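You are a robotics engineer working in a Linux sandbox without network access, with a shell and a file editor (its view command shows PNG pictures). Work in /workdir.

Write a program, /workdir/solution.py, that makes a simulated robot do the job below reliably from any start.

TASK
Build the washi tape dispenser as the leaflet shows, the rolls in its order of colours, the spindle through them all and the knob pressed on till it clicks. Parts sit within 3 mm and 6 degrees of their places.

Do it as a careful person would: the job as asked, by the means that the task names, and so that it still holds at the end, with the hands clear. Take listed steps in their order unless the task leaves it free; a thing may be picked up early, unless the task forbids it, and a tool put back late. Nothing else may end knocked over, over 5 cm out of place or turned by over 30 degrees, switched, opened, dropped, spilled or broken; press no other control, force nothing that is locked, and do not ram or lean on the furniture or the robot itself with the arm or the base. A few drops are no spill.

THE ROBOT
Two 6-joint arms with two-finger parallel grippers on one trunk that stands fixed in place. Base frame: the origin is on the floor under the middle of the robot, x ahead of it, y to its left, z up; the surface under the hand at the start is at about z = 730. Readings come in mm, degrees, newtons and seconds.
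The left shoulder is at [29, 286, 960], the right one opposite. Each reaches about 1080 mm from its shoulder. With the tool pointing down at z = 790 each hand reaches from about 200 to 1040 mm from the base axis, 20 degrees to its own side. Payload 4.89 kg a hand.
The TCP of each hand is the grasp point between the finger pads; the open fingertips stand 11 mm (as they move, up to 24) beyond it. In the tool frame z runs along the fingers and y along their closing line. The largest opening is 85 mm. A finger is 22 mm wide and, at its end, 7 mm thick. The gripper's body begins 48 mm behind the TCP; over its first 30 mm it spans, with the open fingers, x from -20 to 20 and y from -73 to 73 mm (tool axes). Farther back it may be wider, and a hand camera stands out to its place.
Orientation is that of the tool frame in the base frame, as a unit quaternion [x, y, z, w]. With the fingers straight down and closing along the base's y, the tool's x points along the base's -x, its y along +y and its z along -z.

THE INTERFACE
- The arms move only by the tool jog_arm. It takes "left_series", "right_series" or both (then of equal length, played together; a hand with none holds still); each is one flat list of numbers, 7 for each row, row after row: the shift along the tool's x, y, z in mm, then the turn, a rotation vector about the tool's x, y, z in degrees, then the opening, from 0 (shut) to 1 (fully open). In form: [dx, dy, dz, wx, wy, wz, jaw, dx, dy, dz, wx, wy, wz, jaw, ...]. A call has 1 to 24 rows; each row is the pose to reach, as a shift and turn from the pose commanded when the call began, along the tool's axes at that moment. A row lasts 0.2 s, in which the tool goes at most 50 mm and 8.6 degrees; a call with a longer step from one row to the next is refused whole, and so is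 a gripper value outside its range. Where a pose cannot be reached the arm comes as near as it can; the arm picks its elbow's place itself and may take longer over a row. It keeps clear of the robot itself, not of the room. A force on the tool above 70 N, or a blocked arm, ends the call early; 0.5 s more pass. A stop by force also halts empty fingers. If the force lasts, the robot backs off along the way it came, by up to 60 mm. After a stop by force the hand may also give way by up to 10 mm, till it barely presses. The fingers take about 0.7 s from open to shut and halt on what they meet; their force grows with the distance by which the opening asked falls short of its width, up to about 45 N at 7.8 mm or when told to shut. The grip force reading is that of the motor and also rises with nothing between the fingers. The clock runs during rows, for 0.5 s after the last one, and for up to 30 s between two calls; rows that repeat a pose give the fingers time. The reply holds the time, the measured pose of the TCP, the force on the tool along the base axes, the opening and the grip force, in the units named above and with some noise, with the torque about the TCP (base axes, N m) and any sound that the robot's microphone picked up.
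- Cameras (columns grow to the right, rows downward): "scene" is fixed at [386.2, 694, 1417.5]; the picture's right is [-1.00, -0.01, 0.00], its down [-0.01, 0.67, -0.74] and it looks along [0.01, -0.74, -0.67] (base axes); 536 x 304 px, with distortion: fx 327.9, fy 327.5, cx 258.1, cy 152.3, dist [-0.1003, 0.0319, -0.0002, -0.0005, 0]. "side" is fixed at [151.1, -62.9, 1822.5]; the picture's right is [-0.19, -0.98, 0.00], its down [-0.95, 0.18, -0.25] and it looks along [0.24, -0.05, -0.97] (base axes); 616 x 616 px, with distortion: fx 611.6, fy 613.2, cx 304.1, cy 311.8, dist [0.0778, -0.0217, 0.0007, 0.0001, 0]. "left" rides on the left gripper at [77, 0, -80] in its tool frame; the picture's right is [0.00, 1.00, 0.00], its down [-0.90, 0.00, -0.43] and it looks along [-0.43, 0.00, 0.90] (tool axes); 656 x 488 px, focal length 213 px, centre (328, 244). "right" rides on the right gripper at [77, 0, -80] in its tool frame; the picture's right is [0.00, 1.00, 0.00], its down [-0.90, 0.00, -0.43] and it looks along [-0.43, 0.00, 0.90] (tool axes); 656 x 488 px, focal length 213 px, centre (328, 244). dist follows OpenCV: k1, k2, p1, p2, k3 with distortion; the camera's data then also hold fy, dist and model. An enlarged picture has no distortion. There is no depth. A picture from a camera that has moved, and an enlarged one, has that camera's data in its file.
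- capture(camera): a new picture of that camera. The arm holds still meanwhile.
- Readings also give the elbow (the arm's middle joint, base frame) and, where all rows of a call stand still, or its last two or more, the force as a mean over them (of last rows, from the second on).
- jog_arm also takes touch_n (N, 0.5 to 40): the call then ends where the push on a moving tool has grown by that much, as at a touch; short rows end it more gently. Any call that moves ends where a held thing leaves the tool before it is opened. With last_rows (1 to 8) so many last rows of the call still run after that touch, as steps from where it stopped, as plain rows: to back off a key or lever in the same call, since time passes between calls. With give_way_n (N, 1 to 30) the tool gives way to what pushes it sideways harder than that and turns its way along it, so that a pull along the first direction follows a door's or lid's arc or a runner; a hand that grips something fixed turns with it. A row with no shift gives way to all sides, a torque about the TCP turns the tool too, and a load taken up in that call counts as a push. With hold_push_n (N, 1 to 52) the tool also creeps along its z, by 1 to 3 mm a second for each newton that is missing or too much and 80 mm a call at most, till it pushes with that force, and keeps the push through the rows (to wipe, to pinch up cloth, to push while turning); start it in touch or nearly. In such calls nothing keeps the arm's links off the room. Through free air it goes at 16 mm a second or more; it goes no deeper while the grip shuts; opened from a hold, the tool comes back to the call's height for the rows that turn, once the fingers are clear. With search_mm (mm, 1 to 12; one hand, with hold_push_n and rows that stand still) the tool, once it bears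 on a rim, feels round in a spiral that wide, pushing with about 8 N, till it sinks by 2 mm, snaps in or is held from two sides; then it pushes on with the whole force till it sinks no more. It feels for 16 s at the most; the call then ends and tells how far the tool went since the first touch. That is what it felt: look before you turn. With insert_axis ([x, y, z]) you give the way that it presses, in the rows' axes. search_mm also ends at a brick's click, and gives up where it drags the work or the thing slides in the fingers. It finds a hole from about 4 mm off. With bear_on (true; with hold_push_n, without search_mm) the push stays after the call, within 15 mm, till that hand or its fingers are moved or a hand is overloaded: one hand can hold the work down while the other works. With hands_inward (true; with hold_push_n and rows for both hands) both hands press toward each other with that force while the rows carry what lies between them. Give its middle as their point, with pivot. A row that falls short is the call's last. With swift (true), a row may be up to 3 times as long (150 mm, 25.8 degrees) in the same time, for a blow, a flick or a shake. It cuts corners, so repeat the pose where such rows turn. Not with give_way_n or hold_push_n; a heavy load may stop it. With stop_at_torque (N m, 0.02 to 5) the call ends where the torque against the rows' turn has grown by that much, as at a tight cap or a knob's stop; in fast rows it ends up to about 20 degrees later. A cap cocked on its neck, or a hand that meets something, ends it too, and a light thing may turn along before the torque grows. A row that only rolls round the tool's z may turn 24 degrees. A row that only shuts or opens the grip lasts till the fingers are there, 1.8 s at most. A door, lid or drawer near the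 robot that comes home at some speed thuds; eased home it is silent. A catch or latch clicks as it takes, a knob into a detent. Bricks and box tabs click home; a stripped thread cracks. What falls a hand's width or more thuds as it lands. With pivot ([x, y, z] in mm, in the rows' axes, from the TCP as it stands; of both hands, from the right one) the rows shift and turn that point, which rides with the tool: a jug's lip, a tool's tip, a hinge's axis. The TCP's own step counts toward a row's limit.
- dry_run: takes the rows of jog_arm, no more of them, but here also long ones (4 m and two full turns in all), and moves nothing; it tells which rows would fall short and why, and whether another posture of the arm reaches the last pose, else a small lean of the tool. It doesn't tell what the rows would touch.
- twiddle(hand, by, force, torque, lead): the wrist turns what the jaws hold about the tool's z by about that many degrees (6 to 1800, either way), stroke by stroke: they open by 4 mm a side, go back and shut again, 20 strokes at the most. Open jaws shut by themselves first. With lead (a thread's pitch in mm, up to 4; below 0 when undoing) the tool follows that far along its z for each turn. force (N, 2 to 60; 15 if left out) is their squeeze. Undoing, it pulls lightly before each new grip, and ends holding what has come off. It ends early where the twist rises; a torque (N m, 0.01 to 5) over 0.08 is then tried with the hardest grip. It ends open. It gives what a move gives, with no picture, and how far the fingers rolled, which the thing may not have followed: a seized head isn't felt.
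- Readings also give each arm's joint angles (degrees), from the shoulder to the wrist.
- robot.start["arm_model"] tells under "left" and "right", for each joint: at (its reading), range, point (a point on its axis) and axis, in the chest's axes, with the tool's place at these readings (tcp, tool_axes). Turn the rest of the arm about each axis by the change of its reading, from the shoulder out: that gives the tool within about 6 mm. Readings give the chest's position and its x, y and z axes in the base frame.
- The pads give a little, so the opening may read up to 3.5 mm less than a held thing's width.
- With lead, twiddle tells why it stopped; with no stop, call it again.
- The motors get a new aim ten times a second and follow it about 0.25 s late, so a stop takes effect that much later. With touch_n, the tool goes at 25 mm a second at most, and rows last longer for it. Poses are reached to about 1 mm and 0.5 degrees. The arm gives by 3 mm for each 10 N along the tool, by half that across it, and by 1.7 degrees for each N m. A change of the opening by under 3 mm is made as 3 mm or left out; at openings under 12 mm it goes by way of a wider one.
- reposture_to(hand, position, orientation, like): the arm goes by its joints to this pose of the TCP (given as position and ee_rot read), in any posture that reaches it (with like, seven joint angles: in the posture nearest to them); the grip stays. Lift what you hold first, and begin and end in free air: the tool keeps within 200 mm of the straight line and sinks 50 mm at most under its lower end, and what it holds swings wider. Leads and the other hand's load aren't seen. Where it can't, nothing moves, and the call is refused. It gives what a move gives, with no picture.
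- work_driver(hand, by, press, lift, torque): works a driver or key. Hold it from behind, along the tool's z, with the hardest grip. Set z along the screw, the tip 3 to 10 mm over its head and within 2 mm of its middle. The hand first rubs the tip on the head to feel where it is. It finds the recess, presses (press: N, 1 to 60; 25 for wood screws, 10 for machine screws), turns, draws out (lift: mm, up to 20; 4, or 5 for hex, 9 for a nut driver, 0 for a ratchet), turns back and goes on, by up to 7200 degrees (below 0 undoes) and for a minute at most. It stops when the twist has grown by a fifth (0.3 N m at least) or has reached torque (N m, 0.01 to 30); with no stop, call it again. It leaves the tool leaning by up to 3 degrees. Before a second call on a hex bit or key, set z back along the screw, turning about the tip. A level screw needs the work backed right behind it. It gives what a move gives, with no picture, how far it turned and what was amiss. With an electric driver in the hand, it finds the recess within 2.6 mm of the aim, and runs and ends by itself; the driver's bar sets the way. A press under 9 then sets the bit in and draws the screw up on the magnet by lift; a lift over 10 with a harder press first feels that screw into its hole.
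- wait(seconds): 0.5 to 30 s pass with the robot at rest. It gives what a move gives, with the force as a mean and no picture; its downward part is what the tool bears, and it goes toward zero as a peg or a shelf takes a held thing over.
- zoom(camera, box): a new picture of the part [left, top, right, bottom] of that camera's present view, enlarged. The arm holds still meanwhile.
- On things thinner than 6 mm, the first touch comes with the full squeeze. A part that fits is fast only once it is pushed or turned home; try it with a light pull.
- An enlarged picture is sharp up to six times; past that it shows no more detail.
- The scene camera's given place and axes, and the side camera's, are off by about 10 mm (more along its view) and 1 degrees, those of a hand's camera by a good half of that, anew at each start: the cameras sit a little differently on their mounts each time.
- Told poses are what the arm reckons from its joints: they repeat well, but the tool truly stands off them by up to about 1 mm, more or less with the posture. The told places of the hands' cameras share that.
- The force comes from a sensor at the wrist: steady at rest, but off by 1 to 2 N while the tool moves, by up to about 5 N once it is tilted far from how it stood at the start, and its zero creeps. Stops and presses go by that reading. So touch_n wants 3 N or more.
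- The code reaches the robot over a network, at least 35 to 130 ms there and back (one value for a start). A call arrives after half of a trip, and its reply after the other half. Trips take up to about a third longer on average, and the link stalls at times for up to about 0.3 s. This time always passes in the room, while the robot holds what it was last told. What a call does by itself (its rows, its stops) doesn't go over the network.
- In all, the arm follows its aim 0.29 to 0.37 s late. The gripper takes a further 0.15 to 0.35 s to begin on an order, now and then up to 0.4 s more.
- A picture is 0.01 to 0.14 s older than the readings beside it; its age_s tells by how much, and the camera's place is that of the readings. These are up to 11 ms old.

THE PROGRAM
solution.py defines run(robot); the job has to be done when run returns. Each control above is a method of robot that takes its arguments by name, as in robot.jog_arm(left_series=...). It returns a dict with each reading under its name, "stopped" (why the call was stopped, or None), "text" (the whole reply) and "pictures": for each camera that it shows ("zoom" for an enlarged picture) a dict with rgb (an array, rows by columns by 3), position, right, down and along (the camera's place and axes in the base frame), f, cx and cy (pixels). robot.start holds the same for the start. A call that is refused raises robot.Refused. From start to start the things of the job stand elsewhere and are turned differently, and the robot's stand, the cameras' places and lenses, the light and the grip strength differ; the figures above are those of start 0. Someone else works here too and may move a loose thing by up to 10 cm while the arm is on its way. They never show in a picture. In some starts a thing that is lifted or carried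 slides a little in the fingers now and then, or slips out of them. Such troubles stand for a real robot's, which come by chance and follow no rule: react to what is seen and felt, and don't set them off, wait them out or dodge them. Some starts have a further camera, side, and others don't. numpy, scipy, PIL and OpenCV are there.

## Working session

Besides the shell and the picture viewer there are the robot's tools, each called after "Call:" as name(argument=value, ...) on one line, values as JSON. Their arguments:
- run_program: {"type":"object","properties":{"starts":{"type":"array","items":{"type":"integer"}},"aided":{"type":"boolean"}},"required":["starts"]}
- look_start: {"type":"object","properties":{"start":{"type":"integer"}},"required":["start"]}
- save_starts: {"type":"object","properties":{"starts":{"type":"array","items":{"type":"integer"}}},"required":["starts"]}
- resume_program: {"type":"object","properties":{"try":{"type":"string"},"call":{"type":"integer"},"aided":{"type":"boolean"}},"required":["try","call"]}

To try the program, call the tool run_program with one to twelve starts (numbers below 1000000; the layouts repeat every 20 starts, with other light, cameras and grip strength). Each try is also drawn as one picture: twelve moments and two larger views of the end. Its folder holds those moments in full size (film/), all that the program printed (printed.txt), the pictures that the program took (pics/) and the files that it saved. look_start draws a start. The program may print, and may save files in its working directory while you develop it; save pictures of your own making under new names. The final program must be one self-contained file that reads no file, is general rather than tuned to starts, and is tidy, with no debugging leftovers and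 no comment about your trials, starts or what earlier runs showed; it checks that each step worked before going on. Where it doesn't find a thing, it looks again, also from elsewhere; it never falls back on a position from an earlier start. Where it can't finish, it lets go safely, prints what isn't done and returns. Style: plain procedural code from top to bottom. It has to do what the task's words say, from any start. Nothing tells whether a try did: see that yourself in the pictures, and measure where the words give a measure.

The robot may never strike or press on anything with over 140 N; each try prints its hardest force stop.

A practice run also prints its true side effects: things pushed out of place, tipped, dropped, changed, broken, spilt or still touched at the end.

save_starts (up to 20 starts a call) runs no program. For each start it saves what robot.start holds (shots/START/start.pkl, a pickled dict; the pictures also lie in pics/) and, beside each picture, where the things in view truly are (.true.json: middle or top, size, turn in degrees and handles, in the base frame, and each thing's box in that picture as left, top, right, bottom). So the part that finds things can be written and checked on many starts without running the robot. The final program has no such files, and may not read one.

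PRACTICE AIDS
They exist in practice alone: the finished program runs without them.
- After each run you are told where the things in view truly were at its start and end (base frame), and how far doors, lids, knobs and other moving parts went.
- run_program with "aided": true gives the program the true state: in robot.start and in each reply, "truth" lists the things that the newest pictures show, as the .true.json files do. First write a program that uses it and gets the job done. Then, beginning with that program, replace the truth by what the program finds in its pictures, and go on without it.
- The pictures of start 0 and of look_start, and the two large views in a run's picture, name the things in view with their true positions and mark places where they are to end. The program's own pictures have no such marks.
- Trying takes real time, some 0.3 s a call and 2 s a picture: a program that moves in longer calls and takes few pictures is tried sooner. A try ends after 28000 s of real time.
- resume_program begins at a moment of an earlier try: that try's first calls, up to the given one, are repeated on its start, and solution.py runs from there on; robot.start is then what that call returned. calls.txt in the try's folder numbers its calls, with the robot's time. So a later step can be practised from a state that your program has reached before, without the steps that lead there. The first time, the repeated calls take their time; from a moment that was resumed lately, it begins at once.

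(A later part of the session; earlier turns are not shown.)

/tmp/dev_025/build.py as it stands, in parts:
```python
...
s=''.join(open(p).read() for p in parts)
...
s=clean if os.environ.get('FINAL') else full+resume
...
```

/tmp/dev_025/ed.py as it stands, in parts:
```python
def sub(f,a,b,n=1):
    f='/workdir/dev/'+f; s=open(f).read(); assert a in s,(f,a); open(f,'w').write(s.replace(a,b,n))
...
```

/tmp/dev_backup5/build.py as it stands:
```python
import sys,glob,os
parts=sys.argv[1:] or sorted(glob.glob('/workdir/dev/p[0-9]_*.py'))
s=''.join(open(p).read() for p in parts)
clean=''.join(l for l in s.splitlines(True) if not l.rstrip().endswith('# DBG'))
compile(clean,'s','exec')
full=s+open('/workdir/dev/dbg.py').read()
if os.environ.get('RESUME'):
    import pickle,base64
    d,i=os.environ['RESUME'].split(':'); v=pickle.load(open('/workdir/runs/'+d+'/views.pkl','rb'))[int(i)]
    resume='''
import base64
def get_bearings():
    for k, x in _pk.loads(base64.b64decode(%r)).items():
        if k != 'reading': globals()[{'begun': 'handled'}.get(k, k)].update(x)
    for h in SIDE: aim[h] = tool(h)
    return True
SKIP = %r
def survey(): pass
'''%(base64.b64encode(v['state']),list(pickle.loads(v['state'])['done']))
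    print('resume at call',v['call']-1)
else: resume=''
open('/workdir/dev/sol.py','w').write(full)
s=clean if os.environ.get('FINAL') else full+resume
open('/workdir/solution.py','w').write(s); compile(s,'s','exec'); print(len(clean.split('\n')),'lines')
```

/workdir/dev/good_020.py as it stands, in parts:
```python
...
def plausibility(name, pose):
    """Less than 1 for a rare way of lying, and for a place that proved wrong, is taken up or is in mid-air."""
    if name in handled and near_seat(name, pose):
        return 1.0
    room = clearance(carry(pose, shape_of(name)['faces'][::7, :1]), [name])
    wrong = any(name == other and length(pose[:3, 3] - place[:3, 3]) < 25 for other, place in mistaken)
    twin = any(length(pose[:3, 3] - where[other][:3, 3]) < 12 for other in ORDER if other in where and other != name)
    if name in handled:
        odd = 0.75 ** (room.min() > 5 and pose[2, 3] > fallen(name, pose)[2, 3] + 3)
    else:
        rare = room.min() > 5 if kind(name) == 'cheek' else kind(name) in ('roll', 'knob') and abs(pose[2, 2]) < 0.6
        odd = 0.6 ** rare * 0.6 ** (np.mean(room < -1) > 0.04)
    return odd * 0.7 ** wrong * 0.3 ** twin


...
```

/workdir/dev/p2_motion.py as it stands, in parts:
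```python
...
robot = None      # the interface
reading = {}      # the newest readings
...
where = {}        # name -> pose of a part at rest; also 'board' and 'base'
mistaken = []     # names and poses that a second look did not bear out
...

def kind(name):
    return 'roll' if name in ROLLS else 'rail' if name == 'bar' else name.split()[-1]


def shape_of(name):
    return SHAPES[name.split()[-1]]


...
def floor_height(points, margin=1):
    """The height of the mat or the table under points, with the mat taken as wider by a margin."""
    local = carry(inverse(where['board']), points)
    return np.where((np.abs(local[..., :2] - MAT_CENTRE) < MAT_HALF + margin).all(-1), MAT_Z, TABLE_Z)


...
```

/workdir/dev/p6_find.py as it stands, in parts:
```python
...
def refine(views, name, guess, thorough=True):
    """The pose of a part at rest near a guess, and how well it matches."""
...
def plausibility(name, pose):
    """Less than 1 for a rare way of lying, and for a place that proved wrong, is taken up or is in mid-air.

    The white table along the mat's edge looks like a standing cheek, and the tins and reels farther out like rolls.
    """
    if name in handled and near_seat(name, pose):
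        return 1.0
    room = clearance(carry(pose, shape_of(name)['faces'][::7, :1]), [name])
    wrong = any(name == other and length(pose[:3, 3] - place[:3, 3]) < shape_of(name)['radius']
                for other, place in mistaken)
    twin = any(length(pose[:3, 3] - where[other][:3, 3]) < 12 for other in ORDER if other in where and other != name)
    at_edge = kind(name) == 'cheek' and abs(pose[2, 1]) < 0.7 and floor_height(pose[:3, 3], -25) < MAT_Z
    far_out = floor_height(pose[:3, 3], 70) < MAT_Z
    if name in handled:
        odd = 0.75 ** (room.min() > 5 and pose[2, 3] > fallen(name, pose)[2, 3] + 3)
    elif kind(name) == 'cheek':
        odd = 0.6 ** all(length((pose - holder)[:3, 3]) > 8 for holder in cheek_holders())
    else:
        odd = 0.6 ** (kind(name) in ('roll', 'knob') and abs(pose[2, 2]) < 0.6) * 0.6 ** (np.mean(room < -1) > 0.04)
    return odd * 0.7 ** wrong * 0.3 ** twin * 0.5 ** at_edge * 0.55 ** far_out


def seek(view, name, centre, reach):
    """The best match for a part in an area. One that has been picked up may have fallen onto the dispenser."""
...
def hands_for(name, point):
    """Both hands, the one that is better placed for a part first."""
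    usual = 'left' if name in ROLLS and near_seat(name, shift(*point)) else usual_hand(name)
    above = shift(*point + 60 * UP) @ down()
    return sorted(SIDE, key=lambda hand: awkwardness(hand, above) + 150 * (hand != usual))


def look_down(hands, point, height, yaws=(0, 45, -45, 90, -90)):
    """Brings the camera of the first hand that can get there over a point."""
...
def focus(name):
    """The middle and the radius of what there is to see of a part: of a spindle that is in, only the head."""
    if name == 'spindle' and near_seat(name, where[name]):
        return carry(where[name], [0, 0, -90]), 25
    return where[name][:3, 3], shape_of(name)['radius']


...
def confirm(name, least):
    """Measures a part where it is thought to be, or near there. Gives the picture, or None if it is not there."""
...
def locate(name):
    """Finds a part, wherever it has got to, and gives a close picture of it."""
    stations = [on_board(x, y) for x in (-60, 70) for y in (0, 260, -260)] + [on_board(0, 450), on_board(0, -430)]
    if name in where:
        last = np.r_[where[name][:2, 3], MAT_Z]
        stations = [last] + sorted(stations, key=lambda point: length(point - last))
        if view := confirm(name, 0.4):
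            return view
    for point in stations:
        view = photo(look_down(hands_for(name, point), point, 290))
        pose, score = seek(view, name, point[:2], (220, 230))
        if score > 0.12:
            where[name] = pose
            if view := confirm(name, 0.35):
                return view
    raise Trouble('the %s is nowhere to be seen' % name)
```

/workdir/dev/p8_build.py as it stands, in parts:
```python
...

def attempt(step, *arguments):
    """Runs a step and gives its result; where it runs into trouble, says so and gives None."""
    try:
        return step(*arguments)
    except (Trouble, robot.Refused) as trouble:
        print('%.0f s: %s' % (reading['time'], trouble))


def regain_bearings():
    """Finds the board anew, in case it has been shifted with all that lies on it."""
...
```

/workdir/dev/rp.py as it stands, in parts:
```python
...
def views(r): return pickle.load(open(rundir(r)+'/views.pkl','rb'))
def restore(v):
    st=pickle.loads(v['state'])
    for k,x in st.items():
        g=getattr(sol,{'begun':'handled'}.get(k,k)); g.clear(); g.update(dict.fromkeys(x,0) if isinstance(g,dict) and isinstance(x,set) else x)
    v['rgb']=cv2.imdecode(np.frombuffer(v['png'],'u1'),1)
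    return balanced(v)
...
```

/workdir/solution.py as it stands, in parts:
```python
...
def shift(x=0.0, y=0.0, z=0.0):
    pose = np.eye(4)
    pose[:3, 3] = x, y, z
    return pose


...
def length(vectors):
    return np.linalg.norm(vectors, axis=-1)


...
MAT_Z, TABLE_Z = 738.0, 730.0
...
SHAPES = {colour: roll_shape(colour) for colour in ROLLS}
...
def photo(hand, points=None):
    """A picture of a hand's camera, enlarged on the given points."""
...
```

```bash
cd /workdir/dev; cat > /tmp/x.py <<'EOF'
from ed import *
f='p6_find.py'
sub(f,"""    wrong = any(name == other and length(pose[:3, 3] - place[:3, 3]) < shape_of(name)['radius']
                for other, place in mistaken)
""","""    wrong = any(name == other and length(pose[:3, 3] - place[:3, 3]) < 25 for other, place in mistaken)
""")
sub(f,"far_out = floor_height(pose[:3, 3], 70) < MAT_Z","far_out = floor_height(pose[:3, 3], 50 + shape_of(name)['radius']) < MAT_Z")
sub(f,"""        if view := confirm(name, 0.4):
            return view
    for point in stations:
        view = photo(look_down(hands_for(name, point), point, 290))
        pose, score = seek(view, name, point[:2], (220, 230))
        if score > 0.12:
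            where[name] = pose
            if view := confirm(name, 0.35):
                return view
""","""        if view := attempt(confirm, name, 0.4):
            return view
    for point in stations:
        if hand := attempt(look_down, hands_for(name, point), point, 290):
            pose, score = seek(photo(hand), name, point[:2], (220, 230))
            if score > 0.12:
                where[name] = pose
                if view := attempt(confirm, name, 0.35):
                    return view
""")
a='''def attempt(step, *arguments):
    """Runs a step and gives its result; where it runs into trouble, says so and gives None."""
    try:
        return step(*arguments)
    except (Trouble, robot.Refused) as trouble:
        print('%.0f s: %s' % (reading['time'], trouble))


'''
sub('p8_build.py',a,'')
sub('p2_motion.py','def kind(name):',a+'def kind(name):')
EOF
PYTHONPATH=. python3 /tmp/x.py; cd ..; python3 dev/build.py; cp dev/final_043.py solution.py
cat > /tmp/h.py <<'EOF'
import sys; sys.path.insert(0,'/workdir/dev')
from rp import *
V=views('/workdir/runs/049_start12')
print({k:round(s['radius']) for k,s in SHAPES.items()})
for i in (82,83,84,85,86,87,91,92,93,95,96,97,119,120):
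    v=restore(V[i]); name='rail'; mistaken[:]=[('rail',shift(494.7,236.9,742.9))]
    if name in where:
        point,radius=focus(name); found=[refine([v],name,where[name])]
        if found[0][1]<0.7:
            n,_=seek(v,name,point[:2],[max(40,radius)]*2); found+=[] if n is None else [refine([v],name,n)]
    else: found=[seek(v,name,np.array([494,237]),(220,230))]
    print(i,V[i]['tag'],[(p[:3,3].round().tolist(),round(float(s),2),round(float(plausibility(name,p)),2)) for p,s in found])
EOF
python3 /tmp/h.py
```

```text
1794 lines
{'pink': 23, 'orange': 23, 'yellow': 23, 'green': 23, 'teal': 23, 'blue': 23, 'purple': 23, 'rail': 88, 'bar': 88, 'knob': 19, 'spindle': 93, 'cheek': 50, 'base': 109, 'blocks': 123, 'board': 123, 'frame': 109}
82 close_look<inspect [([507.0, 241.0, 744.0], 0.24, 0.7), ([487.0, 316.0, 740.0], 0.85, 1.0)]
83 close_look<inspect [([474.0, 358.0, 743.0], 0.34, 1.0), ([484.0, 317.0, 751.0], 0.88, 1.0)]
84 close_look<inspect [([497.0, 276.0, 743.0], 0.41, 1.0), ([479.0, 340.0, 736.0], 0.68, 1.0)]
85 locate<advance [([486.0, 315.0, 739.0], 0.59, 1.0)]
86 close_look<inspect [([502.0, 258.0, 745.0], 0.29, 0.7), ([487.0, 316.0, 737.0], 0.76, 1.0)]
87 close_look<inspect [([486.0, 314.0, 738.0], 0.78, 1.0)]
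91 close_look<inspect [([489.0, 305.0, 743.0], 0.62, 1.0), ([486.0, 314.0, 737.0], 0.89, 1.0)]
92 close_look<inspect [([472.0, 363.0, 739.0], 0.38, 1.0), ([484.0, 317.0, 749.0], 0.91, 1.0)]
93 close_look<inspect [([497.0, 277.0, 743.0], 0.44, 1.0), ([477.0, 348.0, 736.0], 0.68, 1.0)]
95 close_look<inspect [([490.0, 290.0, 773.0], 0.47, 1.0), ([484.0, 317.0, 736.0], 0.86, 1.0)]
96 close_look<inspect [([469.0, 367.0, 736.0], 0.4, 1.0), ([484.0, 317.0, 736.0], 0.94, 1.0)]
97 close_look<inspect [([497.0, 271.0, 744.0], 0.4, 1.0), ([484.0, 317.0, 736.0], 0.77, 1.0)]
119 close_look<inspect [([472.0, 352.0, 761.0], 0.43, 1.0), ([485.0, 317.0, 736.0], 0.9, 1.0)]
120 close_look<inspect [([484.0, 317.0, 736.0], 0.86, 1.0)]
```

```bash
cd /workdir && FINAL=1 python3 dev/build.py && wc -l solution.py && awk 'length>120' solution.py | wc -l && grep -n -i -E "DBG|truth|pickle|open\(|trial|start [0-9]" solution.py | head; python3 -m py_compile solution.py && python3 -m pyflakes solution.py 2>/dev/null | head; diff solution.py dev/final_043.py | wc -l; ls
```

```text
1794 lines
1793 solution.py
0
121
__pycache__
alltruth.txt
dev
pics
runs
shots
solution.py
start0
```

```bash
cd /workdir && cp solution.py dev/final_050.py
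```

```text
(no output)
```

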